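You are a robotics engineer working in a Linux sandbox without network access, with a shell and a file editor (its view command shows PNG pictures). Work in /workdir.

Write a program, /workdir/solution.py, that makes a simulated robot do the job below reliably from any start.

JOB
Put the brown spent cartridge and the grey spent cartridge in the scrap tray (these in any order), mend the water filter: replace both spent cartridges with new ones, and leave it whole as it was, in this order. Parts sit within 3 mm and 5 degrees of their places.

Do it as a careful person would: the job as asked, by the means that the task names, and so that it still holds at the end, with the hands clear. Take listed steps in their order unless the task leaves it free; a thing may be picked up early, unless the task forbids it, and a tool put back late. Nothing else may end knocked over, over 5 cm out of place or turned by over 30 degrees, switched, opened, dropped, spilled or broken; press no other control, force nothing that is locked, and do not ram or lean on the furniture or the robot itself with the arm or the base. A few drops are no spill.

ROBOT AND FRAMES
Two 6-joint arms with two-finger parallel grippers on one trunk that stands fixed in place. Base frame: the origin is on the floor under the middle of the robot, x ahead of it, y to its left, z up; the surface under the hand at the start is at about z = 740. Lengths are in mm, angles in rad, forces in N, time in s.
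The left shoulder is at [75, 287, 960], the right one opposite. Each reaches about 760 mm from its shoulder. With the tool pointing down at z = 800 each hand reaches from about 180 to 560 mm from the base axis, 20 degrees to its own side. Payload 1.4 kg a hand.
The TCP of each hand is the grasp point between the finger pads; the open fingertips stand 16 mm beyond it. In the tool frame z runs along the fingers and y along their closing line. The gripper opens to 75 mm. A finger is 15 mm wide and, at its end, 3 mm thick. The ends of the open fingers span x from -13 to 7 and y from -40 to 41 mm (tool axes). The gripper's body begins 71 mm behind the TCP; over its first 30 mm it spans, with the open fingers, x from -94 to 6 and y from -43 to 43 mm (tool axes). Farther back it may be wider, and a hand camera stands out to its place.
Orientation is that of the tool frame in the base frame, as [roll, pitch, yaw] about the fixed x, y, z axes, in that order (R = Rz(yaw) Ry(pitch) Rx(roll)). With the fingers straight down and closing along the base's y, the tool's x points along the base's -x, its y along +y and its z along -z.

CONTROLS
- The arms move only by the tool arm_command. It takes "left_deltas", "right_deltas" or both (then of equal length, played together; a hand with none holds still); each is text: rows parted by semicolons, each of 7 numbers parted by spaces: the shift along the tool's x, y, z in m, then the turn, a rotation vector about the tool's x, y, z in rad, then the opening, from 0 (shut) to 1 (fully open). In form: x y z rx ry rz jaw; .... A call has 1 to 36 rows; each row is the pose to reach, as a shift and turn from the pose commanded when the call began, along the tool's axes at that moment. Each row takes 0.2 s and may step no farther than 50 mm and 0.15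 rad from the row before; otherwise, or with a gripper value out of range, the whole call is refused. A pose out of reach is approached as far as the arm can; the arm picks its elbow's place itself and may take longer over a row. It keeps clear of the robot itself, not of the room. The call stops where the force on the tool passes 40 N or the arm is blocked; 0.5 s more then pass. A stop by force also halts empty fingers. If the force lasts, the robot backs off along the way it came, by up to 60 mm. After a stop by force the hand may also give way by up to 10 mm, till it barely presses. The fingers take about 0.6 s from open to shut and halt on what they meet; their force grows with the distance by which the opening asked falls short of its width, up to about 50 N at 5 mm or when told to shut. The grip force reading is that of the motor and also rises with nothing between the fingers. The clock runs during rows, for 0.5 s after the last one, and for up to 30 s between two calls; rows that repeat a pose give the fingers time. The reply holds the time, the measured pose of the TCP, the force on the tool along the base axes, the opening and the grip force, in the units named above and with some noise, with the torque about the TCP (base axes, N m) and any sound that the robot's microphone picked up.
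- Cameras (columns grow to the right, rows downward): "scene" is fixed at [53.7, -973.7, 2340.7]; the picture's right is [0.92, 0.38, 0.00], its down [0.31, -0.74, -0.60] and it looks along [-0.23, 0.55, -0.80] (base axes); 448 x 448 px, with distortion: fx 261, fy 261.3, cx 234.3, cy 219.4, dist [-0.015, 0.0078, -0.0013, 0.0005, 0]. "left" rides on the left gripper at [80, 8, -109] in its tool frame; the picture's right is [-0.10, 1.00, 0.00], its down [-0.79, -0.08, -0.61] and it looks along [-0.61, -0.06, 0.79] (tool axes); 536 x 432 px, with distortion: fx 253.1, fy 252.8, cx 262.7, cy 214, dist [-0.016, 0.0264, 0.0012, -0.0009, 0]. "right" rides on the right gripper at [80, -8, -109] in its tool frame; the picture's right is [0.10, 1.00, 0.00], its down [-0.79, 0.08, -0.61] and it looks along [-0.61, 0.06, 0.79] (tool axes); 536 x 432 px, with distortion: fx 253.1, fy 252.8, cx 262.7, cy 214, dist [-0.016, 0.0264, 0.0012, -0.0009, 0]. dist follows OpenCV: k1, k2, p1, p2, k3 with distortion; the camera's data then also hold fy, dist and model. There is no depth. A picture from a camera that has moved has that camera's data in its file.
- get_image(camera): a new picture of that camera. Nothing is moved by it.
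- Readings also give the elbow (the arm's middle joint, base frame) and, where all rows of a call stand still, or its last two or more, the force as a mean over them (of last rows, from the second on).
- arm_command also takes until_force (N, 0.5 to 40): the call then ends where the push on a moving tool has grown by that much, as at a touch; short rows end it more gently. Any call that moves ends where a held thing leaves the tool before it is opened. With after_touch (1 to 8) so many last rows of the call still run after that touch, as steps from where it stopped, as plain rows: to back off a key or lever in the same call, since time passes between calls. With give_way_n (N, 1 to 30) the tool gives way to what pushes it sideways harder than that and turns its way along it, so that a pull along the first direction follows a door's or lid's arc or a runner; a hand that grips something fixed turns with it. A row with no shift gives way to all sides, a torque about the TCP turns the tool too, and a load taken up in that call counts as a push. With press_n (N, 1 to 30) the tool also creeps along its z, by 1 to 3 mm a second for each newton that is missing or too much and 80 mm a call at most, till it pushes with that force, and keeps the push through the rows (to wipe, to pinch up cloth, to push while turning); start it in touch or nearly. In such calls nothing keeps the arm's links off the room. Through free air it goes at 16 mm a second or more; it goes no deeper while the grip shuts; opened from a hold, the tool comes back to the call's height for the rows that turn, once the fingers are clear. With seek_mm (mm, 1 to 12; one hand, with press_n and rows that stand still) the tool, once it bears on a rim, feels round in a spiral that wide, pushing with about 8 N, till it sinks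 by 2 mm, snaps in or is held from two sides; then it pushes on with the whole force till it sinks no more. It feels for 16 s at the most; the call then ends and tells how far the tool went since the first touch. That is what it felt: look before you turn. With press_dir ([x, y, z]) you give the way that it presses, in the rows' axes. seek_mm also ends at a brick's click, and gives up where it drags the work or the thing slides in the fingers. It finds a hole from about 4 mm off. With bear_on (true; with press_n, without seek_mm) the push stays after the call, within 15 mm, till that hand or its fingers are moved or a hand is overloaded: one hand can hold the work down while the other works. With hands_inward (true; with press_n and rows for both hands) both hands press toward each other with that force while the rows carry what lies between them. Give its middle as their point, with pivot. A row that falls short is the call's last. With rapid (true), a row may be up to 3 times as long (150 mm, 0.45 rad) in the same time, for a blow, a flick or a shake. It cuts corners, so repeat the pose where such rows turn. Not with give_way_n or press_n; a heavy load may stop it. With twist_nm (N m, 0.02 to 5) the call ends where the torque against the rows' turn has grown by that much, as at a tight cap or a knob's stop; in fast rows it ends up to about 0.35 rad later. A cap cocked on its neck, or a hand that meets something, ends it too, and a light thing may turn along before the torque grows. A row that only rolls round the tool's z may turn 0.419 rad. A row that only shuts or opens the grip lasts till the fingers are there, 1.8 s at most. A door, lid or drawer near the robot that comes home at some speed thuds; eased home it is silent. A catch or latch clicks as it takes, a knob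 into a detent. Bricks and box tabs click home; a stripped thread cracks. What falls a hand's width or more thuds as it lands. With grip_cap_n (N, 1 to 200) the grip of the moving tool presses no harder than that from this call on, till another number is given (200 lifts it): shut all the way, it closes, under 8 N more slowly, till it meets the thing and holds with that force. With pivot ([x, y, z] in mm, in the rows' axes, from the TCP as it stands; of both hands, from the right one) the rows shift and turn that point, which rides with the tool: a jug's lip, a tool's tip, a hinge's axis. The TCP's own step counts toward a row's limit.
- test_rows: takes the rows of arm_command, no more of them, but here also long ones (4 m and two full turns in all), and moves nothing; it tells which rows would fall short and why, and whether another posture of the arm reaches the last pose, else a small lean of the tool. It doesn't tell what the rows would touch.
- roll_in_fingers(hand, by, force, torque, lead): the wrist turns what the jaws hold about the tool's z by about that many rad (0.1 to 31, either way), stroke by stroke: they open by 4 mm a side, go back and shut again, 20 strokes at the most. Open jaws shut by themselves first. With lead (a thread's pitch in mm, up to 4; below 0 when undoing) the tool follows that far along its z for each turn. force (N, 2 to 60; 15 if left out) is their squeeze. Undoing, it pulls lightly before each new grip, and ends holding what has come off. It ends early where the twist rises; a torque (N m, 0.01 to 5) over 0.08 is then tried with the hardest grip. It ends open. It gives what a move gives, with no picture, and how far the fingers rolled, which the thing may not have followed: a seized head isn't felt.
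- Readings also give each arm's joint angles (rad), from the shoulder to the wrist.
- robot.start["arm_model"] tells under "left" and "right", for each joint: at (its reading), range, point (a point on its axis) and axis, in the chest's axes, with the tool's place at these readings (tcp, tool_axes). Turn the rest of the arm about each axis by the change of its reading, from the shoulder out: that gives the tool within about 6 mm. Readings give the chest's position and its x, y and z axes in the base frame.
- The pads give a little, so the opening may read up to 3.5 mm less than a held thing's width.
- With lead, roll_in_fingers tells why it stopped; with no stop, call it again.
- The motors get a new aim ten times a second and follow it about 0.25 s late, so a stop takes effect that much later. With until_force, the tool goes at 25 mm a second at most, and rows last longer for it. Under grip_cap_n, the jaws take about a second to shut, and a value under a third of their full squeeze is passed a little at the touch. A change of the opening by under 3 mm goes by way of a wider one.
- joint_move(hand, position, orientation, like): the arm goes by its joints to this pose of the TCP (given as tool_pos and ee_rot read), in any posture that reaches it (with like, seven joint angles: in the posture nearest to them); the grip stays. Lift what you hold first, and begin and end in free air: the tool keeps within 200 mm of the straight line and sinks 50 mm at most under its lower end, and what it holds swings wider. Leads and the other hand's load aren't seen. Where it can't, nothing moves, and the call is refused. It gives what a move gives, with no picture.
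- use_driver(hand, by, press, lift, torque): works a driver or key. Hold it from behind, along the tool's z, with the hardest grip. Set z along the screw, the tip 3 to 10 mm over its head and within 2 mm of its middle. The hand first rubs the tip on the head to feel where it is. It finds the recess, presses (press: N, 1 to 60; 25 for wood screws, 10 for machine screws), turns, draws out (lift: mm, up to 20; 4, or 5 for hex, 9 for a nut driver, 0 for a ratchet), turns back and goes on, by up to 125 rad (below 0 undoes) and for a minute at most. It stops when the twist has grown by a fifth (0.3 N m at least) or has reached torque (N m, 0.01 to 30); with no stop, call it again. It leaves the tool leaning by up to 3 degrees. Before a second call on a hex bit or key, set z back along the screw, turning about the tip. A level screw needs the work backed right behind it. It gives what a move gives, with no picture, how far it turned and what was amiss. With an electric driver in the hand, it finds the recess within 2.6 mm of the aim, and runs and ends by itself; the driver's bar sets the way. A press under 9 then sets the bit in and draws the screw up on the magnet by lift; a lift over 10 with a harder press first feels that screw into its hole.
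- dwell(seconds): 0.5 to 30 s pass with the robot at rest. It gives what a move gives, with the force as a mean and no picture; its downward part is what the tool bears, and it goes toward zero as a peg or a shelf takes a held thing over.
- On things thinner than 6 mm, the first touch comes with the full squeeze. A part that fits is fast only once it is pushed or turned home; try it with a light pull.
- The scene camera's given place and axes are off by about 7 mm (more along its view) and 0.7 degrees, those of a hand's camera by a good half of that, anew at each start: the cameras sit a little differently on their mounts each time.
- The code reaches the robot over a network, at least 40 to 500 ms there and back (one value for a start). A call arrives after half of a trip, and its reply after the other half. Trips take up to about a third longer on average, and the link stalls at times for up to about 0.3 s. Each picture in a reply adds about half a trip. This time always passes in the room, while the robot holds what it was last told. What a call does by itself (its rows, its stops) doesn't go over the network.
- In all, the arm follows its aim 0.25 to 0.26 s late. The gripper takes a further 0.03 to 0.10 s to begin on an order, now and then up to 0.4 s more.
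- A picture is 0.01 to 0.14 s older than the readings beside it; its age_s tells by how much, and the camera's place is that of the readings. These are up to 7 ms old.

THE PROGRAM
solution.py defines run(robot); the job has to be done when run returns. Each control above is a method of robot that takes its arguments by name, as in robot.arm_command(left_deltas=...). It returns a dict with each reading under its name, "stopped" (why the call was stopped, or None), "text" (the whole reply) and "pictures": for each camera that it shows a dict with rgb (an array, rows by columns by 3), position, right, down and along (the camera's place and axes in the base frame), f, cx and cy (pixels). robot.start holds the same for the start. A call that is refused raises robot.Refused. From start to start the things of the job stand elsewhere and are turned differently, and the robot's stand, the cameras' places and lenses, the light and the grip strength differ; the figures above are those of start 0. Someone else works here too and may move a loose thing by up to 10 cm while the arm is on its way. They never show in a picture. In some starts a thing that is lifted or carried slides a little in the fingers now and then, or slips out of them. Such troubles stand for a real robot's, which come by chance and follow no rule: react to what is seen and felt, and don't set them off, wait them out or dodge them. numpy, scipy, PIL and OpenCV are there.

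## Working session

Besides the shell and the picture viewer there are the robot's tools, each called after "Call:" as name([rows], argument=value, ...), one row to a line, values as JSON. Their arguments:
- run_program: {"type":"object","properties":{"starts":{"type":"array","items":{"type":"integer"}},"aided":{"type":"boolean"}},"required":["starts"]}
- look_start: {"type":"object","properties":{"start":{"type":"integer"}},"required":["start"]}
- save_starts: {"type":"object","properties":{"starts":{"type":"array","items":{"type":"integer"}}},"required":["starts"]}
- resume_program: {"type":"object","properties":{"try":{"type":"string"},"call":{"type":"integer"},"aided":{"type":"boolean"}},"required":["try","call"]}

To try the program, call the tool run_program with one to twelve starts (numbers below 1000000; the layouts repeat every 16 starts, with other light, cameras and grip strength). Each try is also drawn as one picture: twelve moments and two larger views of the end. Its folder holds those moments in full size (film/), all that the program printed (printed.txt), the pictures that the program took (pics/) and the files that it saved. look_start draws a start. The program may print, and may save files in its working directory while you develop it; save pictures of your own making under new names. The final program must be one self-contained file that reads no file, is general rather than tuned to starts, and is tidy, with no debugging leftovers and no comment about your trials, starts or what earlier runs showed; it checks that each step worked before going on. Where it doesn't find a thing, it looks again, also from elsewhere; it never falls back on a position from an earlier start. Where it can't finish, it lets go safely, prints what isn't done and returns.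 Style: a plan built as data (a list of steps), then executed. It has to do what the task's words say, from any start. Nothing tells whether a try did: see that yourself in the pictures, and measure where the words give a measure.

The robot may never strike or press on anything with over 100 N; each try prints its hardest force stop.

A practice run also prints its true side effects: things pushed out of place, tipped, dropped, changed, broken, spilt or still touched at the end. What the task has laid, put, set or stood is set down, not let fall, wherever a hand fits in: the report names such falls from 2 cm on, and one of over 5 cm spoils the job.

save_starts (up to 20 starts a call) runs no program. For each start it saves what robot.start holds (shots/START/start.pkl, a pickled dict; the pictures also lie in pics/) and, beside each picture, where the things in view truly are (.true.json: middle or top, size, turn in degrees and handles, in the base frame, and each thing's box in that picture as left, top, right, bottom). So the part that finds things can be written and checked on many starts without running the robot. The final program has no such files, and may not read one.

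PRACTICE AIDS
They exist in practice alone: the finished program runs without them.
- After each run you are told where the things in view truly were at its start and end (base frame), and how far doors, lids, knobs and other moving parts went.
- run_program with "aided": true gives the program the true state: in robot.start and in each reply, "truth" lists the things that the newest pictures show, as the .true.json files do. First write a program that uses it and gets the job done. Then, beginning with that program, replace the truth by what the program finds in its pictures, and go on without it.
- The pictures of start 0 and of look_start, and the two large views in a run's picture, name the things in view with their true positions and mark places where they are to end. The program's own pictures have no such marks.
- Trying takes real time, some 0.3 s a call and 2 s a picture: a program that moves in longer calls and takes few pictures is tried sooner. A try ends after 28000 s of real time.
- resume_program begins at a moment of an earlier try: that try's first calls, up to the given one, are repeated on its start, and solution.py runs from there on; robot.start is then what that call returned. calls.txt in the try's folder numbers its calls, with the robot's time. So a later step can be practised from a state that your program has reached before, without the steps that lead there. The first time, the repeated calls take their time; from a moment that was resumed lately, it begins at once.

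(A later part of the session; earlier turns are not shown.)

```bash
cd /workdir; cat src/p3_vision.py src/p4_arm.py
```

```text
# ---------------------------------------------------------------- pictures

CELL = 5.0
MAP_X, MAP_Y = np.arange(100.0, 1050.0, CELL), np.arange(-750.0, 750.0, CELL)
MAP_POINTS = lattice(MAP_X, MAP_Y, [0.0]).reshape(len(MAP_X), len(MAP_Y), 3)
# All that is estimated makes one vector: 14 errors for each arm, 6 numbers for each of the eight
# things. Methods that take a change tell what would be if that vector were changed by so much.
UNCHANGED = np.zeros(2 * 14 + 8 * 6)


def sample(image, pixels):
    """The image's values at pixels (rows, columns, 2); zero outside of it."""
    pixels = pixels.astype(np.float32)
    return cv2.remap(image, pixels[..., 0], pixels[..., 1], cv2.INTER_LINEAR)


def paint(image, polygon, value, margin=0):
    """Fill the convex hull of a polygon, and a margin round it."""
    hull = cv2.convexHull(np.round(polygon * 8).astype(np.int32))
    cv2.fillConvexPoly(image, hull, value, shift=3)
    if margin:
        cv2.polylines(image, [hull], True, value, 2 * margin, shift=3)


def commonest_colour(colours):
    """The median of the colours that share the commonest tint among the brighter half."""
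    colours = colours[brightness(colours) >= np.median(brightness(colours))]
    tints = np.c_[blueness(colours), redness(colours)]
    return np.median(colours[norm(tints - np.median(tints, axis=0), axis=1) < 0.15], axis=0)


def camera_pose(picture):
    pose = shift(*picture["position"])
    axes = np.c_[picture["right"], picture["down"], picture["along"]]
    pose[:3, :3] = Rotation.from_matrix(axes).as_matrix()
    return pose


class View:
    """A hand camera's picture, with the readings of its arm."""

    def __init__(self, arm, picture):
        self.arm, self.lens = arm, picture
        self.rgb = picture["rgb"].astype(np.float32)
        self.read_tool = camera_pose(picture) @ inv(arm.given_mount)
        self.opening = arm.opening

    def camera(self, change=UNCHANGED):
        """Where the camera truly was, as far as the arm's errors are known."""
        return self.arm.camera(self.read_tool, change)

    def project(self, points):
        """Pixels of points given in the camera's frame."""
        lens = self.lens
        k1, k2, p1, p2, k3 = lens.get("dist", np.zeros(5))
        x, y = np.moveaxis(points[..., :2] / np.maximum(points[..., 2:], 10), -1, 0)
        r = np.minimum(x * x + y * y, 2.5)
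        radial = 1 + r * (k1 + r * (k2 + r * k3))
        u = x * radial + 2 * p1 * x * y + p2 * (r + 2 * x * x)
        v = y * radial + p1 * (r + 2 * y * y) + 2 * p2 * x * y
        return np.stack([lens["f"] * u + lens["cx"],
                         lens.get("fy", lens["f"]) * v + lens["cy"]], -1)

    def from_above(self, image, height):
        """The image as a map, taking all that it shows to lie at this height."""
        points = apply(inv(self.camera()), MAP_POINTS + [0, 0, height])
        return sample(image, self.project(points)) * (points[..., 2] > 30)

    def frame_mask(self):
        mask = np.zeros(self.rgb.shape[:2], np.float32)
        mask[4:-4, 4:-4] = 1
        return mask

    def open_mask(self):
        """1 where the gripper is not in the way."""
        mask, tool = self.frame_mask(), inv(self.arm.mount())
        finger = FINGER_HULL + [0, self.opening / 2, 0]
        for hull in (finger, finger * [1, -1, 1], lattice([8], [-100, 100], [-65, -110])):
            paint(mask, self.project(apply(tool, hull)), 0, margin=3)
        return mask

    def clarity(self, thing):
        """How well a thing should show; not above zero if it is mostly out of view."""
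        stencil_points = thing.shape.stencil[thing.shape.stencil[:, 3] > 0, :3]
        points = apply(inv(self.camera()) @ thing.pose(), stencil_points)
        shown = sample(self.open_mask(), self.project(points)[None])[0] * (points[:, 2] > 30)
        return (shown.mean() - 0.4) / norm(points.mean(0))

    def evidence(self, colour):
        """For each pixel, from -1 to 1, how much it looks like a shape's colour."""
        smooth = cv2.GaussianBlur(self.rgb, (0, 0), 0.7)
        table = self.arm.table_colour
        if colour == "blue":
            value = (blueness(smooth) - blueness(table) - 0.62) / 0.25
        elif colour == "red":
            value = (redness(smooth) - redness(table) - 0.55) / 0.15
        elif colour == "line":
            ridge = cv2.morphologyEx(brightness(smooth), cv2.MORPH_TOPHAT, np.ones((11, 11)))
            value = cv2.dilate(ridge, np.ones((3, 3))) / 0.09 - 1
        else:
            off_tint = np.hypot((blueness(smooth) - blueness(table)) / 0.11,
                                (redness(smooth) - redness(table)) / 0.07)
            vivid = np.maximum(self.evidence("blue"), self.evidence("red"))
            value = np.minimum(3 * (off_tint - 1), -vivid)
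        return np.clip(value, -1, 1).astype(np.float32)


def outline(pieces, pose, spacing=0.012):
    """Points, their tangents and their pieces on the outline that a camera sees at this pose."""
    flat, found = {}, []
    for name, piece in pieces.items():
        seen = apply(pose, piece.corners)
        depth = np.maximum(seen[:, 2], 10)
        flat[name] = seen[:, :2] / depth[:, None], depth
    for name, piece in pieces.items():
        if piece.edge is None:
            continue
        image, depth = flat[name]
        start = cv2.convexHull((100 * image).astype(np.float32), returnPoints=False)[:, 0]
        end = np.roll(start, -1)
        run = np.r_[0, np.cumsum(norm(image[end] - image[start], axis=1))]
        place = np.interp(np.arange(spacing / 2, run[-1], min(spacing, run[-1] / 40)), run,
                          np.arange(len(run)))
        start, end, part = start[place.astype(int)], end[place.astype(int)], place % 1
        spots = image[start] + (image[end] - image[start]) * part[:, None]
        keep = np.abs(spots).max(1) < 1.2
        below = inv(pose)[2, 3] < piece.corners[:, 2].min()
        for other in set(piece.blotted_by) & set(pieces):
            if pieces[other].edge or below or name == "rib" and inv(pose)[1, 3] > -25:
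                keep &= depth_inside(flat[other][0], spots) < -0.004
        part = part * depth[start] / (part * depth[start] + (1 - part) * depth[end])
        along = piece.corners[end] - piece.corners[start]
        points = piece.corners[start] + along * part[:, None]
        found.append((points[keep], unit(along)[keep], np.full(keep.sum(), piece)))
    return tuple(np.concatenate(column) for column in zip(*found))


def finger_outline(opening):
    """Points, tangents and pieces of both fingers in the tool frame."""
    along = np.diff(FINGER_OUTLINE, axis=0)
    part = np.linspace(0.05, 0.95, 9)[:, None, None]
    points = (FINGER_OUTLINE[:-1] + part * along).reshape(-1, 3) + [0, opening / 2, 0]
    tangents = np.tile(unit(along), (9, 1))
    return (np.vstack([points, points * [1, -1, 1]]), np.vstack([-tangents, tangents * [1, -1, 1]]),
            np.full(2 * len(points), Piece(FINGER_OUTLINE, "black")))


def outline_pixels(view, pose, points, tangents):
    """Pixels of outline points, and the outward normals there."""
    pixels = view.project(apply(pose, points))
    along = unit(view.project(apply(pose, points + 0.05 * tangents)) - pixels)
    return pixels, along[..., ::-1] * [1, -1]


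def find_edges(view, pixels, normals, pieces, reach):
    """The nearest fitting edge across each outline point: its pixel, and whether there is one."""
    steps = np.arange(-reach - 2.5, reach + 2.6, 0.5)
    profile = sample(view.rgb, pixels[:, None] + normals[:, None] * steps[:, None])
    slope = norm(ndimage.gaussian_filter1d(profile, 1.4, axis=1, order=1), axis=2)
    before, here, after = slope[:, 3:-5], slope[:, 4:-4], slope[:, 5:-3]
    profile = ndimage.gaussian_filter1d(profile, 1.0, axis=1)
    contrast = np.zeros_like(here)
    for piece in set(pieces):
        rows = pieces == piece
        contrast[rows] = CONTRASTS[piece.edge](profile[rows, :-8], profile[rows, 8:])
    merit = ((here >= before) & (here > after) & (contrast > 1)) * contrast * np.sqrt(here)
    best = np.arange(len(pixels)), (merit * np.exp(-0.5 * (steps[4:-4] / reach) ** 2)).argmax(1)
    curve = np.minimum(before[best] - 2 * here[best] + after[best], -1e-6)
    offset = steps[best[1] + 4] + np.clip(0.25 * (before[best] - after[best]) / curve, -0.5, 0.5)
    return pixels + normals * offset[:, None], merit[best] > 0


@dataclass
class Fit:
    pose: np.ndarray            # of the shape, in the camera's frame
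    information: np.ndarray     # what the edges tell about that pose
    visible: tuple = ()         # the piece for each point of the outline that is in view
    matched: tuple = ()         # and for each point that lies on an edge of the picture

    @property
    def good(self):
        return len(self.matched) >= max(30, 0.55 * len(self.visible))

    @property
    def merit(self):
        return 2 * len(self.matched) - len(self.visible)

    def shows(self, piece):
        return self.matched.count(piece) >= max(10, 0.7 * self.visible.count(piece))

    def ignore_spin(self, expected):
        """Keep only what doesn't depend on how the shape is turned about its own axis."""
        spin = turn(Z, heading(inv(self.pose) @ expected))
        axes = np.kron(np.eye(2), spin[:3, :3])
        coupling = self.information[5]
        rest = self.information - np.outer(coupling, coupling) / (coupling[5] + 1e-9)
        self.pose, self.information = self.pose @ spin, axes.T @ rest @ axes

    def weigh(self, expected, spread):
        """How the pose differs from an expected one, and the inverse covariance of that."""
        return (untwist(inv(expected) @ self.pose),
                np.linalg.solve(np.eye(6) + self.information @ spread, self.information))

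    def agrees(self, expected, spread):
        difference, weight = self.weigh(expected, spread)
        return self.good and difference @ weight @ difference < 45 and norm(difference[3:]) < 0.5


def fit_outline(view, trace, mask, expected, spread, reaches):
    """Move an outline onto the picture's edges, starting at the expected pose.

    trace(pose) gives the visible outline; spread is the covariance of the expected pose.
    """
    fit, trust = Fit(expected, np.zeros((6, 6))), inv(spread)
    for reach in reaches:
        points, tangents, pieces = trace(fit.pose)
        if len(points) < 10:
            return Fit(expected, np.zeros((6, 6)))
        pixels, normals = outline_pixels(view, fit.pose, points, tangents)
        edges, found = find_edges(view, pixels, normals, pieces, reach)
        visible = sample(mask, pixels[None])[0] > 0.99
        found &= visible & (sample(mask, edges[None])[0] > 0.99)

        def misses(step):
            return ((view.project(apply(fit.pose @ twist(step), points)) - edges) * normals).sum(1)

        for _ in range(3):
            miss, slope = misses(np.zeros(6)), jacobian(misses, 6)
            weight = found / (1 + (4 * miss / reach) ** 2) / (reach / 2) ** 2
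            fit.information = slope.T @ (slope * weight[:, None])
            pull = slope.T @ (weight * miss) + trust @ untwist(inv(expected) @ fit.pose)
            fit.pose = fit.pose @ twist(-np.linalg.solve(fit.information + trust, pull))
        close = found & (np.abs(misses(np.zeros(6))) < 1.0)
        fit.visible, fit.matched = tuple(pieces[visible]), tuple(pieces[close])
    fit.information *= 30 / max(len(fit.matched), 30)   # neighbouring points err alike
    return fit


def match_stencil(pattern, maps, yaws):
    """For each cell of the table, the best agreement (up to 1) of a stencil and its yaw.

    maps holds a map of evidence for each height of the stencil.
    """
    half = int(norm(pattern[:, :2], axis=1).max() / CELL) + 2
    scores = np.zeros((len(yaws), len(MAP_X), len(MAP_Y)), np.float32)
    for score, yaw in zip(scores, yaws):
        for height, evidence in maps.items():
            layer = pattern[pattern[:, 2] == height]
            cells = np.round(apply(turn(Z, yaw), layer[:, :3]) / CELL).astype(int) + half
            kernel = np.zeros((2 * half + 1, 2 * half + 1), np.float32)
            np.add.at(kernel, (cells[:, 0], cells[:, 1]), layer[:, 3])
            score += cv2.filter2D(evidence, -1, kernel, borderType=cv2.BORDER_CONSTANT)
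    return scores.max(0) / np.abs(pattern[:, 3]).sum(), np.asarray(yaws)[scores.argmax(0)]


def match_silhouettes(view, evidence, shape, poses, play):
    """Score a cartridge's silhouette at poses before the camera, each shifted by up to play mm.

    Returns the scores and the shifted poses.
    """
    middle = apply(poses, np.array([[0, 0, shape.centre]])).mean(0)[0]
    ahead, distance, half = unit(middle), norm(middle), 80
    across = unit(np.cross([0, 1, 0], ahead))
    axes = np.array([across, np.cross(ahead, across), ahead])
    steps = np.arange(-half - play, half + play + 1.0)
    rays = lattice(steps, steps, [distance])[:, [1, 0, 2]] @ axes
    window = sample(evidence, view.project(rays).reshape(len(steps), len(steps), 2))
    scores, shifted = [], []
    for pose in poses:
        eye = inv(pose)[:3, 3]
        lower = ["body", "rib"] if eye[1] < -25 else ["rib", "body"]
        upper = ["cap", "pointer", "tab"]
        image = np.zeros((4 * half + 2, 4 * half + 2), np.float32)
        for name in lower + upper if eye[2] > shape.centre else upper + lower:
            seen = apply(pose, shape.pieces[name].corners) @ axes.T
            paint(image, 2 * (seen[:, :2] / seen[:, 2:] * distance + half) + 0.5,
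                  float(shape.pieces[name].edge is not None))
        image = cv2.resize(image, None, fx=0.5, fy=0.5, interpolation=cv2.INTER_AREA)
        _, score, _, (column, row) = cv2.minMaxLoc(cv2.matchTemplate(window, image, cv2.TM_CCORR))
        scores.append(score)
        shifted.append(shift(*np.array([column - play, row - play, 0]) @ axes) @ pose)
    return np.array(scores), np.array(shifted)




def straight_edge(points, slopes, inside, outward, play, farthest=350):
    """The line beyond the inside points across which the slopes agree best: normal, offset.

    Where no line stands out, it is the farthest one that was tried.
    """
    lines = [(0.025, *outward, (inside @ outward).max() + farthest)]
    for normal in turn(Z, np.arange(-play, play, 0.012))[:, :2, :2] @ outward:
        offsets = (inside @ normal).max() + np.arange(40, farthest, CELL)
        total, count = (np.histogram(points @ normal, offsets, weights=weights)[0]
                        for weights in (slopes @ normal, None))
        step = np.abs(ndimage.gaussian_filter1d(total / np.maximum(count, 90), 1))
        step *= np.linspace(1, 0.5, len(step))
        lines.append((step.max(), *normal, offsets[step.argmax()] - CELL))
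    return max(lines)[1:]
# ---------------------------------------------------------------- the arms

FULL_OPENING = 75.0
# What the readings leave out: six joint offsets, the sag of shoulder and elbow for each metre
# of lever, and the shift and turn of the camera on its mount.
USUAL_ERRORS = np.r_[np.zeros(6), 0.02, 0.05, np.zeros(6)]
ERROR_SPREAD = np.repeat([0.04, 0.06, 5.0, 0.006], [6, 2, 3, 3])


class Trouble(Exception):
    """Something could not be done as planned."""


class Arm:
    """One arm. Poses and joint angles are true ones, unless they are called read or aimed."""

    def __init__(self, robot, name, slot):
        self.robot, self.name, self.side, self.slot = robot, name, SIDES[name], slot
        self.errors = USUAL_ERRORS.copy()
        self.table_colour = None
        self.take_readings(robot.start)
        self.given_mount = inv(self.read_tool) @ camera_pose(robot.start["pictures"][name])
        self.aimed_tool, self.aimed_opening = self.read_tool, min(self.opening, FULL_OPENING)
        self.trim = np.zeros(6)

    def take_readings(self, reply):
        angles = reply[f"{self.name}_ee_rot"]
        self.read_tool = shift(*reply[f"{self.name}_tool_pos"])
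        self.read_tool[:3, :3] = Rotation.from_euler("xyz", angles).as_matrix()
        self.opening = reply[f"{self.name}_gripper_width"]

    def slack(self, joints, errors):
        """By how much the true joint angles exceed the read ones."""
        elbow, _, tool = arm_frames(self.side, joints)
        hand = (tool @ [-44, 0, -120, 1])[..., :2]
        levers = np.zeros_like(joints)
        levers[..., 1] = norm(hand - ARM_BASE[:2] * [1, self.side], axis=-1) - SHOULDER_OFFSET
        levers[..., 2] = norm(hand - elbow[..., :2, 3], axis=-1)
        return errors[:6] + levers / 1000 * np.r_[0, errors[6:8], 0, 0, 0]

    def joints(self):
        read = solve_joints(self.side, self.read_tool)
        return read + self.slack(read, self.errors)

    def tool(self):
        return tool_pose(self.side, self.joints())

    def mount(self, change=UNCHANGED):
        """The camera in the tool frame."""
        errors = self.errors + change[self.slot]
        return shift(*errors[8:11]) @ self.given_mount @ twist(np.r_[0, 0, 0, errors[11:]])

    def camera(self, read_tool, change=UNCHANGED):
        read = solve_joints(self.side, read_tool)
        joints = read + self.slack(read, self.errors + change[self.slot])
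        return tool_pose(self.side, joints) @ self.mount(change)

    def pose(self, change=UNCHANGED):
        """The frame in which a held thing is kept: that of the camera that sees it."""
        return self.camera(self.read_tool, change)

    def as_read(self, joints):
        return joints - self.slack(joints - self.slack(joints, self.errors), self.errors)

    def leeway(self, joints):
        """How far the joints stay from their nearest limit; negative beyond it."""
        read = joints - self.slack(joints, self.errors)
        within = np.minimum(read - JOINTS_LOW, JOINTS_HIGH - read).min(-1)
        return np.minimum(within, joints[..., 2] - JOINTS_LOW[2])

    def view(self):
        picture = self.robot.get_image(camera=self.name)["pictures"][self.name]
        view = View(self, picture)
        self.read_tool = view.read_tool
        return view

    def send(self, aims, **options):
        """One call through these aimed tool poses; returns its reply."""
        rows = [np.r_[untwist(inv(self.aimed_tool) @ aim) / np.repeat([1000, 1], 3),
                      self.aimed_opening / FULL_OPENING] for aim in aims]
        text = "; ".join(" ".join(f"{value:.6f}" for value in row) for row in rows)
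        reply = self.robot.arm_command(**{f"{self.name}_deltas": text}, **options)
        self.take_readings(reply)
        self.aimed_tool = aims[-1]
        if reply["stopped"] or "out of reach" in reply["text"]:
            self.aimed_tool, self.trim = self.read_tool, np.zeros(6)
            raise Trouble(reply["stopped"] or f"the {self.name} arm fell short of its aim")
        return reply

    def follow(self, way, stride=32.0, rest=2):
        """Go through these joint angles, by up to stride mm a row, and come to rest."""
        aims, last = [], solve_joints(self.side, self.aimed_tool)
        for goal in self.as_read(np.array(way)) + self.trim:
            probe = tool_pose(self.side, np.linspace(last, goal, 11))
            steps = np.array([untwist(step) for step in inv(probe[:-1]) @ probe[1:]])
            rows = 10 * (norm(steps.reshape(-1, 2, 3), axis=2) / [stride, 0.125]).max()
            aims.extend(tool_pose(self.side, np.linspace(last, goal, int(rows) + 2)[1:]))
            last = goal
        aims += aims[-1:] * rest
        for first in range(0, len(aims), 36):
            self.send(aims[first:first + 36])

    def glide(self, tool, stride=10.0):
        """Take the tool to a pose along a straight line."""
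        aimed = solve_joints(self.side, self.aimed_tool) - self.trim
        start = tool_pose(self.side, aimed + self.slack(aimed, self.errors))
        step = untwist(inv(start) @ tool)
        parts = np.linspace(0, 1, int(norm(step[:3]) / stride) + 2)[1:]
        way = solve_joints(self.side, np.array([start @ twist(part * step) for part in parts]))
        slack = way - self.as_read(way)
        self.follow(np.clip(way, JOINTS_LOW + slack, JOINTS_HIGH + slack), 1.2 * stride)

    def rise(self, height):
        """Go straight up from where the tool is."""
        self.trim = np.zeros(6)
        self.glide(shift(z=height) @ self.tool())

    def miss(self, tool, point=(0, 0, 0)):
        """Where a point of the tool frame is, less where it would be at this tool pose."""
        return ((self.tool() - tool) @ np.r_[point, 1])[:3]

    def learn_lag(self, tool):
        """Aim beyond later poses by most of what the joints now lag behind this one."""
        lag = solve_joints(self.side, tool) - self.joints()
        self.trim = np.clip(self.trim + 0.7 * lag, -0.02, 0.02)

    def set_opening(self, opening):
        if opening != self.aimed_opening:
            self.aimed_opening = opening
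            self.send([self.aimed_tool] * 2)
```

```bash
cd /workdir; cat src/p5_world.py
```

```text
# ---------------------------------------------------------------- what is where

THINGS = {"jug": JUG, "lid": LID, "tray": TRAY, "sheet": SHEET,
          "front spent cartridge": SPENT_CARTRIDGE, "rear spent cartridge": SPENT_CARTRIDGE,
          "first new cartridge": NEW_CARTRIDGE, "second new cartridge": NEW_CARTRIDGE}
CARTRIDGES = (NEW_CARTRIDGE, SPENT_CARTRIDGE)
# How far off a pose may be, along and about the thing's own axes.
LOOSE = np.array([30, 30, 0.7, 0.004, 0.004, 0.3])
SEATED = np.array([0.5, 0.5, 0.4, 0.004, 0.004, 0.004])
IN_NOTCH = np.array([0.5, 0.5, 0.4, 0.01, 0.01, 0.05])
NUDGED = np.array([1.5, 1.5, 0, 0, 0, 0.01])
HANDLED = np.array([4, 4, 4, 0.08, 0.08, 0.12])
SEARCH_RADIUS = 140.0


class Thing:
    def __init__(self, name, shape, slot):
        self.name, self.shape, self.slot = name, shape, slot
        self.support = None     # the jug or arm that carries it; None for the table
        self.local = None       # its pose in the frame of that support; None if unknown
        self.oriented = False   # whether it is certain which way it is turned

    def pose(self, change=UNCHANGED):
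        local = self.local @ twist(change[self.slot])
        return local if self.support is None else self.support.pose(change) @ local

    def centre(self):
        return (self.pose() @ [0, 0, self.shape.centre, 1])[:3]

    @property
    def base(self):
        """What moves when this thing is pushed."""
        return self.support if isinstance(self.support, Thing) else self


class World:
    """The poses of the things and the errors of the arms, in one Kalman filter."""

    def __init__(self, robot):
        self.arms = [Arm(robot, name, 14 * n + np.arange(14)) for n, name in enumerate(SIDES)]
        self.things = {name: Thing(name, shape, 28 + 6 * n + np.arange(6))
                       for n, (name, shape) in enumerate(THINGS.items())}
        self.jug, self.lid, self.tray, self.sheet, *self.cartridges = self.things.values()
        self.covariance = np.zeros((len(UNCHANGED), len(UNCHANGED)))
        self.table_edges = None     # rows of outward normal (x, y) and offset
        for arm in self.arms:
            self.loosen(arm, ERROR_SPREAD)
        self.put(self.lid, self.jug, LID_SEAT, SEATED)
        for cartridge, socket in zip(self.cartridges, SOCKETS):
            self.put(cartridge, self.jug, socket, IN_NOTCH)

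    def known(self, without=()):
        return [thing for thing in self.things.values()
                if thing.base.local is not None and thing not in without]

    def other(self, arm):
        return self.arms[1 - self.arms.index(arm)]

    def load(self, arm):
        return next((thing for thing in self.things.values() if thing.support is arm), None)

    def boxes(self, without=()):
        return [(pose @ frame, half) for thing in self.known(without) for pose in [thing.pose()]
                for frame, half in thing.shape.boxes]

    def obstacles(self, arm):
        """All that is in an arm's way: the things that it doesn't hold, and the other arm."""
        other = self.other(arm)
        _, wrist, tool = arm_frames(other.side, other.joints())
        return self.boxes(without=[self.load(arm)]) + [
            box((-270, 50), (-45, 45), (-45, 45), wrist), box((-50, 10), (-50, 50), (-70, 16), tool),
            box((-97, 112), (-55, 55), (-220, -70), tool)]

    def put(self, thing, support, local, spread):
        thing.support, thing.local = support, local
        self.covariance[thing.slot] = self.covariance[:, thing.slot] = 0
        self.loosen(thing, spread)

    def hand_to(self, thing, support, spread):
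        """Leave a thing where it is, but on another support."""
        frame = np.eye(4) if support is None else support.pose()
        self.put(thing, support, inv(frame) @ thing.pose(), spread)

    def loosen(self, item, spread):
        self.covariance[item.slot, item.slot] += np.square(spread)

    def expect(self, model, items):
        """The pose that a model gives, its derivative and its covariance."""
        expected = model(UNCHANGED)
        involved = np.eye(len(UNCHANGED))[np.concatenate([item.slot for item in set(items)])]
        slope = jacobian(lambda step: untwist(inv(expected) @ model(step @ involved)),
                         len(involved)) @ involved
        noise = np.repeat([0.2 + 0.003 * norm(expected[:3, 3]), 0.005], 3)
        return expected, slope, slope @ self.covariance @ slope.T + np.diag(noise ** 2)

    def correct(self, fit, expected, slope, spread):
        difference, weight = fit.weigh(expected, spread)
        gain = self.covariance @ slope.T @ weight
        change = gain @ difference
        self.covariance -= gain @ slope @ self.covariance
        self.covariance = (self.covariance + self.covariance.T) / 2
        for arm in self.arms:
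            arm.errors += change[arm.slot]
        for thing in self.known():
            thing.local = thing.local @ twist(change[thing.slot])

    def observe_fingers(self, view):
        """Learn how the camera sits on its hand from where it shows the fingers."""
        trace = finger_outline(view.opening)
        expected, slope, spread = self.expect(lambda change: inv(view.arm.mount(change)),
                                              [view.arm])
        guesses = expected @ shift(*lattice(*[np.arange(-14, 15, 1.4)] * 3).T)
        pixels, normals = outline_pixels(view, guesses, *trace[:2])
        shade = brightness(view.rgb)
        step = sample(shade, pixels + 2 * normals) - sample(shade, pixels - 2 * normals)
        guess = guesses[np.clip(step, -0.5, 0.5).sum(1).argmax()]
        fit = fit_outline(view, lambda pose: trace, view.frame_mask(), guess, spread, (4, 3, 2))
        if fit.agrees(expected, spread):
            self.correct(fit, expected, slope, spread)

    def mask(self, view, thing):
        """1 where neither the gripper nor anything of the thing's own colour is in view."""
        mask, camera = view.open_mask(), inv(view.camera())
        for other in self.known(without=[thing]):
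            hulls = []
            if other.shape.colour == thing.shape.colour or other.support is view.arm:
                hulls = [piece.corners for piece in other.shape.pieces.values()]
            elif other is self.jug and thing.shape.colour == "blue":
                hulls = [JUG_HANDLE]
            pose = camera @ other.pose()
            for hull in hulls:
                if apply(pose, hull)[:, 2].mean() > 30:
                    paint(mask, view.project(apply(pose, hull)), 0, margin=3)
        return mask

    def tracer(self, view, thing):
        """A function that gives the thing's outline, less what other things hide."""
        camera, boxes = view.camera(), self.boxes(without=[thing, self.load(view.arm)])
        shown = {name: piece for name, piece in thing.shape.pieces.items()
                 if thing.support is not self.jug or name not in ("body", "rib")}

        def trace(pose):
            points, tangents, pieces = outline(shown, pose)
            keep = in_sight(camera[:3, 3], apply(camera @ pose, points), boxes)
            return points[keep], tangents[keep], pieces[keep]

        return trace

    def candidates(self, views, thing, yaws, floor, around=None):
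        """Level poses at which the views suggest the thing, the likeliest first."""
        shape, maps = thing.shape, {}
        masks = [self.mask(view, thing) for view in views]
        images = [view.evidence(shape.colour) * mask for view, mask in zip(views, masks)]
        for height in np.unique(shape.stencil[:, 2]):
            votes, voters = (sum(view.from_above(layer, floor + height)
                                 for view, layer in zip(views, layers))
                             for layers in (images, masks))
            maps[height] = votes / (voters + 1)
        scores, best_yaws = match_stencil(shape.stencil, maps, yaws)
        if around is not None:
            scores[norm(MAP_POINTS[..., :2] - around[:2], axis=-1) > SEARCH_RADIUS] = -1
        while scores.max() > 0.05:
            cell = np.unravel_index(scores.argmax(), scores.shape)
            yield shift(*MAP_POINTS[cell][:2], floor) @ turn(Z, best_yaws[cell])
            scores[norm(MAP_POINTS - MAP_POINTS[cell], axis=-1) < 60] = -1

    def guesses(self, view, thing, mask):
        """Poses worth trying for a thing that isn't quite where it was expected."""
        pose, camera = thing.pose(), view.camera()
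        if thing.support is view.arm:
            return [swung @ pose for angle in (-0.4, -0.2, 0.2, 0.4)
                    for swung in [view.arm.tool() @ turn(Y, angle) @ inv(view.arm.tool())]]
        yaws = [0] if thing.shape in CARTRIDGES else heading(pose) + np.arange(-0.6, 0.61, 0.06)
        found = list(islice(self.candidates([view], thing, yaws, pose[2, 3], pose[:3, 3]), 1))
        if found and thing.shape in CARTRIDGES:
            turned = inv(camera) @ found[0] @ turn(Z, np.radians(np.arange(0, 360, 8)))
            scores, turned = match_silhouettes(view, view.evidence(thing.shape.colour) * mask,
                                               thing.shape, turned, 14)
            found = [camera @ turned[scores.argmax()]]
        return found + [pose @ turn(Z, np.pi) for pose in found if thing.shape.marks]

    def observe(self, view, thing, search=False):
        """Learn from how a view shows a thing. Returns whether it does show it."""
        def expectation():
            return self.expect(lambda change: inv(view.camera(change)) @ thing.pose(change),
                               [view.arm, thing, thing.support or thing])

        def oriented(fit):
            close = thing.shape not in CARTRIDGES or norm(fit.pose[:3, 3]) < 340
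            return not thing.shape.marks or close and any(map(fit.shows, thing.shape.marks))

        mask, trace = self.mask(view, thing), self.tracer(view, thing)
        expected, slope, spread = expectation()
        fits = [fit_outline(view, trace, mask, expected, spread, (10, 5, 3, 2))]
        fits = [fit for fit in fits if fit.agrees(expected, spread)]
        if search and not (fits and (thing.oriented or oriented(fits[0]))):
            wide = np.diag(np.minimum(np.diag(spread), 400) + LOOSE ** 2 + HANDLED ** 2 / 4)
            for guess in inv(view.camera()) @ np.reshape(self.guesses(view, thing, mask),
                                                         (-1, 4, 4)):
                fit = fit_outline(view, trace, mask, guess, wide, (10, 5, 3, 2))
                fits += [fit] * bool(fit.agrees(guess, wide))
        if not fits:
            return False
        fit = max(fits, key=lambda fit: (oriented(fit), fit.merit))
        if thing.shape in CARTRIDGES and not oriented(fit):
            fit.ignore_spin(expected)
        if not fit.agrees(expected, spread):
            self.relocate(thing, view.camera() @ fit.pose)
            expected, slope, spread = expectation()
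            if not fit.agrees(expected, spread):
                return False
        thing.oriented |= oriented(fit)
        self.correct(fit, expected, slope, spread)
        return True

    def relocate(self, thing, seen):
        """Forget where a thing was: it has been moved to about this pose."""
        if isinstance(thing.support, Arm):
            self.put(thing, thing.support, inv(thing.support.pose()) @ seen, HANDLED)
            return
        old, new = thing.centre(), seen @ [0, 0, thing.shape.centre, 1]
        motion = shift(*new[:2]) @ turn(Z, heading(seen @ inv(thing.pose()))) @ shift(*-old[:2])
        self.put(thing.base, None, motion @ thing.base.local, LOOSE)
        thing.oriented = False

    def find(self, views, thing):
        """Look for a thing anywhere on the table. Returns whether it was found."""
        seat = np.eye(4) if thing.base is thing else thing.local
        yaws = [0] if thing.shape in CARTRIDGES else np.radians(np.arange(0, 360, 5))
        thing.base.local, thing.oriented = None, False
        for pose in list(islice(self.candidates(views, thing, yaws, TABLE + seat[2, 3]), 6)):
            if distance_to(self.boxes(), pose[:3, 3] + [0, 0, 30]) < 10:
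                continue
            self.put(thing.base, None, pose @ inv(seat), LOOSE)
            views = sorted(views, key=lambda view: -view.clarity(thing))
            if sum(self.observe(view, thing, search=True)
                   for view in views if view.clarity(thing) > 0) >= 2:
                return True
            thing.base.local = None
        return False

    def map_table(self, views):
        """Find the table's front and ends as straight steps in brightness beyond the things."""
        slopes, counts, boxes = 0, 0, self.boxes() + TRUNK
        for view in views:
            shown = ((view.from_above(view.open_mask(), TABLE) > 0.99)
                     & in_sight(view.camera()[:3, 3], MAP_POINTS + [0, 0, TABLE], boxes))
            shown = ndimage.binary_erosion(shown, iterations=4)[..., None]
            slopes += shown * np.dstack(np.gradient(view.from_above(brightness(view.rgb), TABLE)))
            counts += shown
        feet = np.array([thing.pose()[:2, 3] for thing in self.known()])
        used = (counts[..., 0] > 0) & (depth_inside(feet, MAP_POINTS[..., :2]) > -450)
        points, slopes = MAP_POINTS[used][:, :2], slopes[used] / counts[used]
        _, back, _, foot = self.sheet.pose()[:2].T
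        front = x, y, _ = straight_edge(points, slopes, feet, -back, 0.3)
        ends = [straight_edge(points, slopes, feet, np.array(end), 0.03)
                for end in ((y, -x), (-y, x))]
        self.table_edges = np.array([front, *ends, (*back, back @ foot + 100)])

    def inland(self, points):
        """How far points (x, y) lie from the table's edge; negative beyond it."""
        return (self.table_edges[:, 2] - points @ self.table_edges[:, :2].T).min(-1)
```

```bash
cd /workdir; cat src/p6_planning.py
```

```text
# ---------------------------------------------------------------- choosing grips, places and ways

TABLE_TOP = box((-2000, 2000), (-2000, 2000), (0, TABLE))
STOPOVER_COST = 12.0


@dataclass
class Goal:
    """The poses at which a thing may be left, in the frame of a landmark or else of the base."""
    landmark: Thing
    local: np.ndarray
    costs: np.ndarray

    def poses(self):
        return self.local if self.landmark is None else self.landmark.pose() @ self.local


def shortfall(value, enough):
    """0 where the value is enough, rising to 1 where it is zero."""
    return np.clip(1 - value / enough, 0, 1)


def headroom(thing, landmark):
    """How far a thing has to go straight up to come free."""
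    if landmark is None or landmark.shape is not JUG:
        return 50.0
    return 30.0 if thing.shape is LID else 120.0


def clearance(boxes, arm, joints, balls):
    """The least gap between the furniture or the boxes and an arm with these balls at its tool."""
    elbow, wrist, tool = arm_frames(arm.side, joints)
    forearm = np.linspace(elbow[..., :3, 3], wrist[..., :3, 3], 4, axis=-2)
    centres = np.concatenate([apply(tool, balls[:, :3]), forearm], axis=-2)
    radii = np.r_[balls[:, 3], np.full(4, 42)]
    return (distance_to(boxes + TRUNK + [TABLE_TOP], centres) - radii).min(-1)


def strain(world, arm, thing, grips, goal):
    """The cost of having a thing at each pose of a goal (rows) in each grip (columns)."""
    lifts = shift(z=np.array([0, headroom(thing, goal.landmark)]))[:, None]
    boxes, poses = world.boxes(without=[thing]), lifts @ goal.poses()
    costs = np.full((len(goal.local), len(grips)), np.inf)
    for cost, grip in zip(costs.T, grips):
        joints = solve_joints(arm.side, poses @ grip.tool)
        leeway = arm.leeway(joints).min(0)
        able = leeway > 0
        if able.any():
            joints, leeway = joints[:, able], leeway[able]
            gap = clearance(boxes, arm, joints[0], gripper_balls(grip.opening))
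            bend = joints[..., 2].min(0) - JOINTS_LOW[2]
            cost[able] = np.where(gap > 3, 6 * shortfall(gap, 15) + 4 * shortfall(leeway, 0.15)
                                  + 3 * shortfall(bend, 0.5), np.inf)
    return costs + goal.costs[:, None]


def table_spots(world, thing):
    """Free places for a thing on the table."""
    boxes, balls = world.boxes(without=[thing]) + TRUNK, thing.shape.balls
    room = np.minimum(*(distance_to(boxes, MAP_POINTS + [0, 0, TABLE + z]) for z in (20, 60)))
    places = MAP_POINTS[::5, ::5][room[::5, ::5] > 45]
    x, y, _ = places[world.inland(places[:, :2]) > 50].T
    poses = (shift(x, y, TABLE)[:, None] @ turn(Z, np.arange(16) * np.pi / 8)).reshape(-1, 4, 4)
    centres = apply(poses, balls[:, :3])[..., :2]
    cells = (centres - MAP_POINTS[0, 0, :2]) / CELL
    gap = (ndimage.map_coordinates(room, cells.T, order=1).T - balls[:, 3]).min(1)
    inland = (world.inland(centres) - balls[:, 3]).min(1)
    free = (gap > 12) & (inland > -15)
    return Goal(None, poses[free], (8 * shortfall(gap, 60) + 6 * shortfall(inland + 15, 60))[free])


def tray_spots(world, thing):
    """Free places for a cartridge in the tray that leave room for another."""
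    x, y, yaw = lattice([-24, 0, 24], [-44, 44], np.arange(24) * np.pi / 12).T
    local = shift(x, y, TRAY_FLOOR) @ turn(Z, yaw)
    middles = (world.tray.pose() @ local @ [0, 0, 50, 1])[:, :3]
    free = distance_to(world.boxes(without=[thing, world.tray]), middles) > 42
    return Goal(world.tray, local[free], np.abs(x[free]) / 24)


def best_hold(world, thing, goal):
    """The cheapest way to take a thing straight to a goal: cost, arm, grip."""
    options = [(np.inf, None, None)]
    here = Goal(thing.support, thing.local[None], np.zeros(1))
    for arm in world.arms:
        taking = strain(world, arm, thing, thing.shape.grips, here)[0]
        taking += [grip.cost for grip in thing.shape.grips]
        for index in np.argsort(taking):
            if taking[index] + goal.costs.min(initial=np.inf) < options[-1][0]:
                grip = thing.shape.grips[index]
                cost = taking[index] + strain(world, arm, thing, [grip], goal).min()
                options += [(cost, arm, grip)] * bool(cost < options[-1][0])
    return options[-1]


def stopovers(world, thing, goal):
    """Places on the table from which a thing can be taken on to a goal."""
    spots = table_spots(world, thing)
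    onward = np.full(len(spots.local), np.inf)
    for arm in world.arms:
        leaving = strain(world, arm, thing, thing.shape.grips, goal).min(0, initial=np.inf)
        leaving += [grip.cost for grip in thing.shape.grips]
        for index in np.argsort(leaving)[:6]:
            taking = strain(world, arm, thing, [thing.shape.grips[index]], spots)[:, 0]
            onward = np.minimum(onward, taking + leaving[index])
    able = onward < np.inf
    return Goal(None, spots.local[able], onward[able] + STOPOVER_COST)


def choose_hold(world, thing, goal):
    """Arm and grip with which to take a thing to a goal, or else to a stopover."""
    option = best_hold(world, thing, goal)
    if option[0] > STOPOVER_COST:
        detour = best_hold(world, thing, stopovers(world, thing, goal))
        option = min(option, detour, key=lambda option: option[0])
    if option[0] == np.inf:
        raise Trouble(f"no hand can take the {thing.name} there")
    return option[1:]


def choose_place(world, arm, thing, goal):
    """The best pose of a goal for a thing as it now sits in the hand; None if none will do."""
    grip = Grip(inv(thing.pose()) @ arm.tool(), arm.opening, 0)
    costs = strain(world, arm, thing, [grip], goal)[:, 0]
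    return goal.local[costs.argmin()] if np.isfinite(costs).any() else None


def viewpoint(world, arms, thing, distance, used):
    """Arm and joints for a look at a thing, away from the camera places already used."""
    yaw, tilt, scale = lattice(np.radians(np.arange(-180, 180, 20)),
                               np.radians(np.arange(-10, 61, 10)), [0.85, 1, 1.2]).T
    centre, options = thing.centre(), []
    tools = (shift(*centre) @ turn(Z, yaw) @ turn(Y, np.pi - tilt)
             @ shift(0.26 * scale * distance - 80, 0, 109 - 0.97 * scale * distance))
    for arm in arms:
        joints, eyes = solve_joints(arm.side, tools), (tools @ arm.mount())[:, :3, 3]
        boxes = world.obstacles(arm)
        able = ((arm.leeway(joints) > 0.02) & (clearance(boxes, arm, joints, laden(world, arm)) > 40)
                & in_sight(centre, eyes, world.boxes(without=[thing, world.load(arm)])))
        cost = (norm(joints - arm.joints(), axis=1) + 3 * np.abs(scale - 1)
                + 3 * np.abs(tilt - 0.1) + 0.5 * norm(joints[:, 4:], axis=1))
        for eye in used:
            cost += 8 * shortfall(norm(eyes - eye, axis=1), 0.6 * distance)
        cost[~able] = np.inf
        options.append((cost.min(), arm, joints[cost.argmin()]))
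    cost, arm, joints = min(options, key=lambda option: option[0])
    if cost == np.inf:
        raise Trouble(f"no camera can get a look at the {thing.name}")
    return arm, joints


def laden(world, arm):
    """The gripper and its load as balls in the tool frame."""
    balls, load = gripper_balls(arm.opening), world.load(arm)
    if load is None:
        return balls
    centres = apply(inv(arm.tool()) @ load.pose(), load.shape.balls[:, :3])
    return np.vstack([balls, np.c_[centres, load.shape.balls[:, 3]]])


def route(world, arm, goal):
    """Joint angles through which an arm gets to the given ones, well clear of everything."""
    boxes, balls = world.obstacles(arm), laden(world, arm)
    ends = np.array([arm.joints(), goal])
    end_gaps, end_points = clearance(boxes, arm, ends, balls), tool_pose(arm.side, ends)[:, :3, 3]

    def clear(joints):
        away = norm(tool_pose(arm.side, joints)[:, None, :3, 3] - end_points, axis=2)
        wanted = np.minimum((end_gaps - 2 + 0.2 * away).min(1), 30)
        return clearance(boxes, arm, joints, balls) > wanted

    random = np.random.default_rng(0)
    raised = shift(z=np.arange(25, 200, 25.0))[:, None] @ tool_pose(arm.side, ends)
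    between = ends[0] + (ends[1] - ends[0]) * random.uniform(-0.1, 1.1, (400, 1))
    stops = np.vstack([solve_joints(arm.side, raised.reshape(-1, 4, 4)),
                       between + random.normal(0, [0.2, 0.25, 0.25, 0.25, 0.1, 0.1], (400, 6))])
    stops = np.vstack([ends, stops[(arm.leeway(stops) > 0) & clear(stops)][:90]])
    marks = apply(tool_pose(arm.side, stops), 100 * np.eye(3)).reshape(len(stops), -1)
    marks = np.c_[marks, 200 * stops]
    lengths, checked = norm(marks[:, None] - marks, axis=2) + 30, set()
    while True:
        total, following = dijkstra(lengths, indices=1, return_predecessors=True)
        if total[0] == np.inf:
            raise Trouble(f"the {arm.name} arm has no clear way")
        path = [0]
        while path[-1] != 1:
            path.append(following[path[-1]])
        for leg in set(zip(path, path[1:])) - checked:
            if not clear(np.linspace(*stops[list(leg)], int(lengths[leg] / 25) + 2)).all():
                lengths[leg] = lengths[leg[::-1]] = 0
                break
            checked.add(leg)
        else:
            return stops[path[1:]]
```

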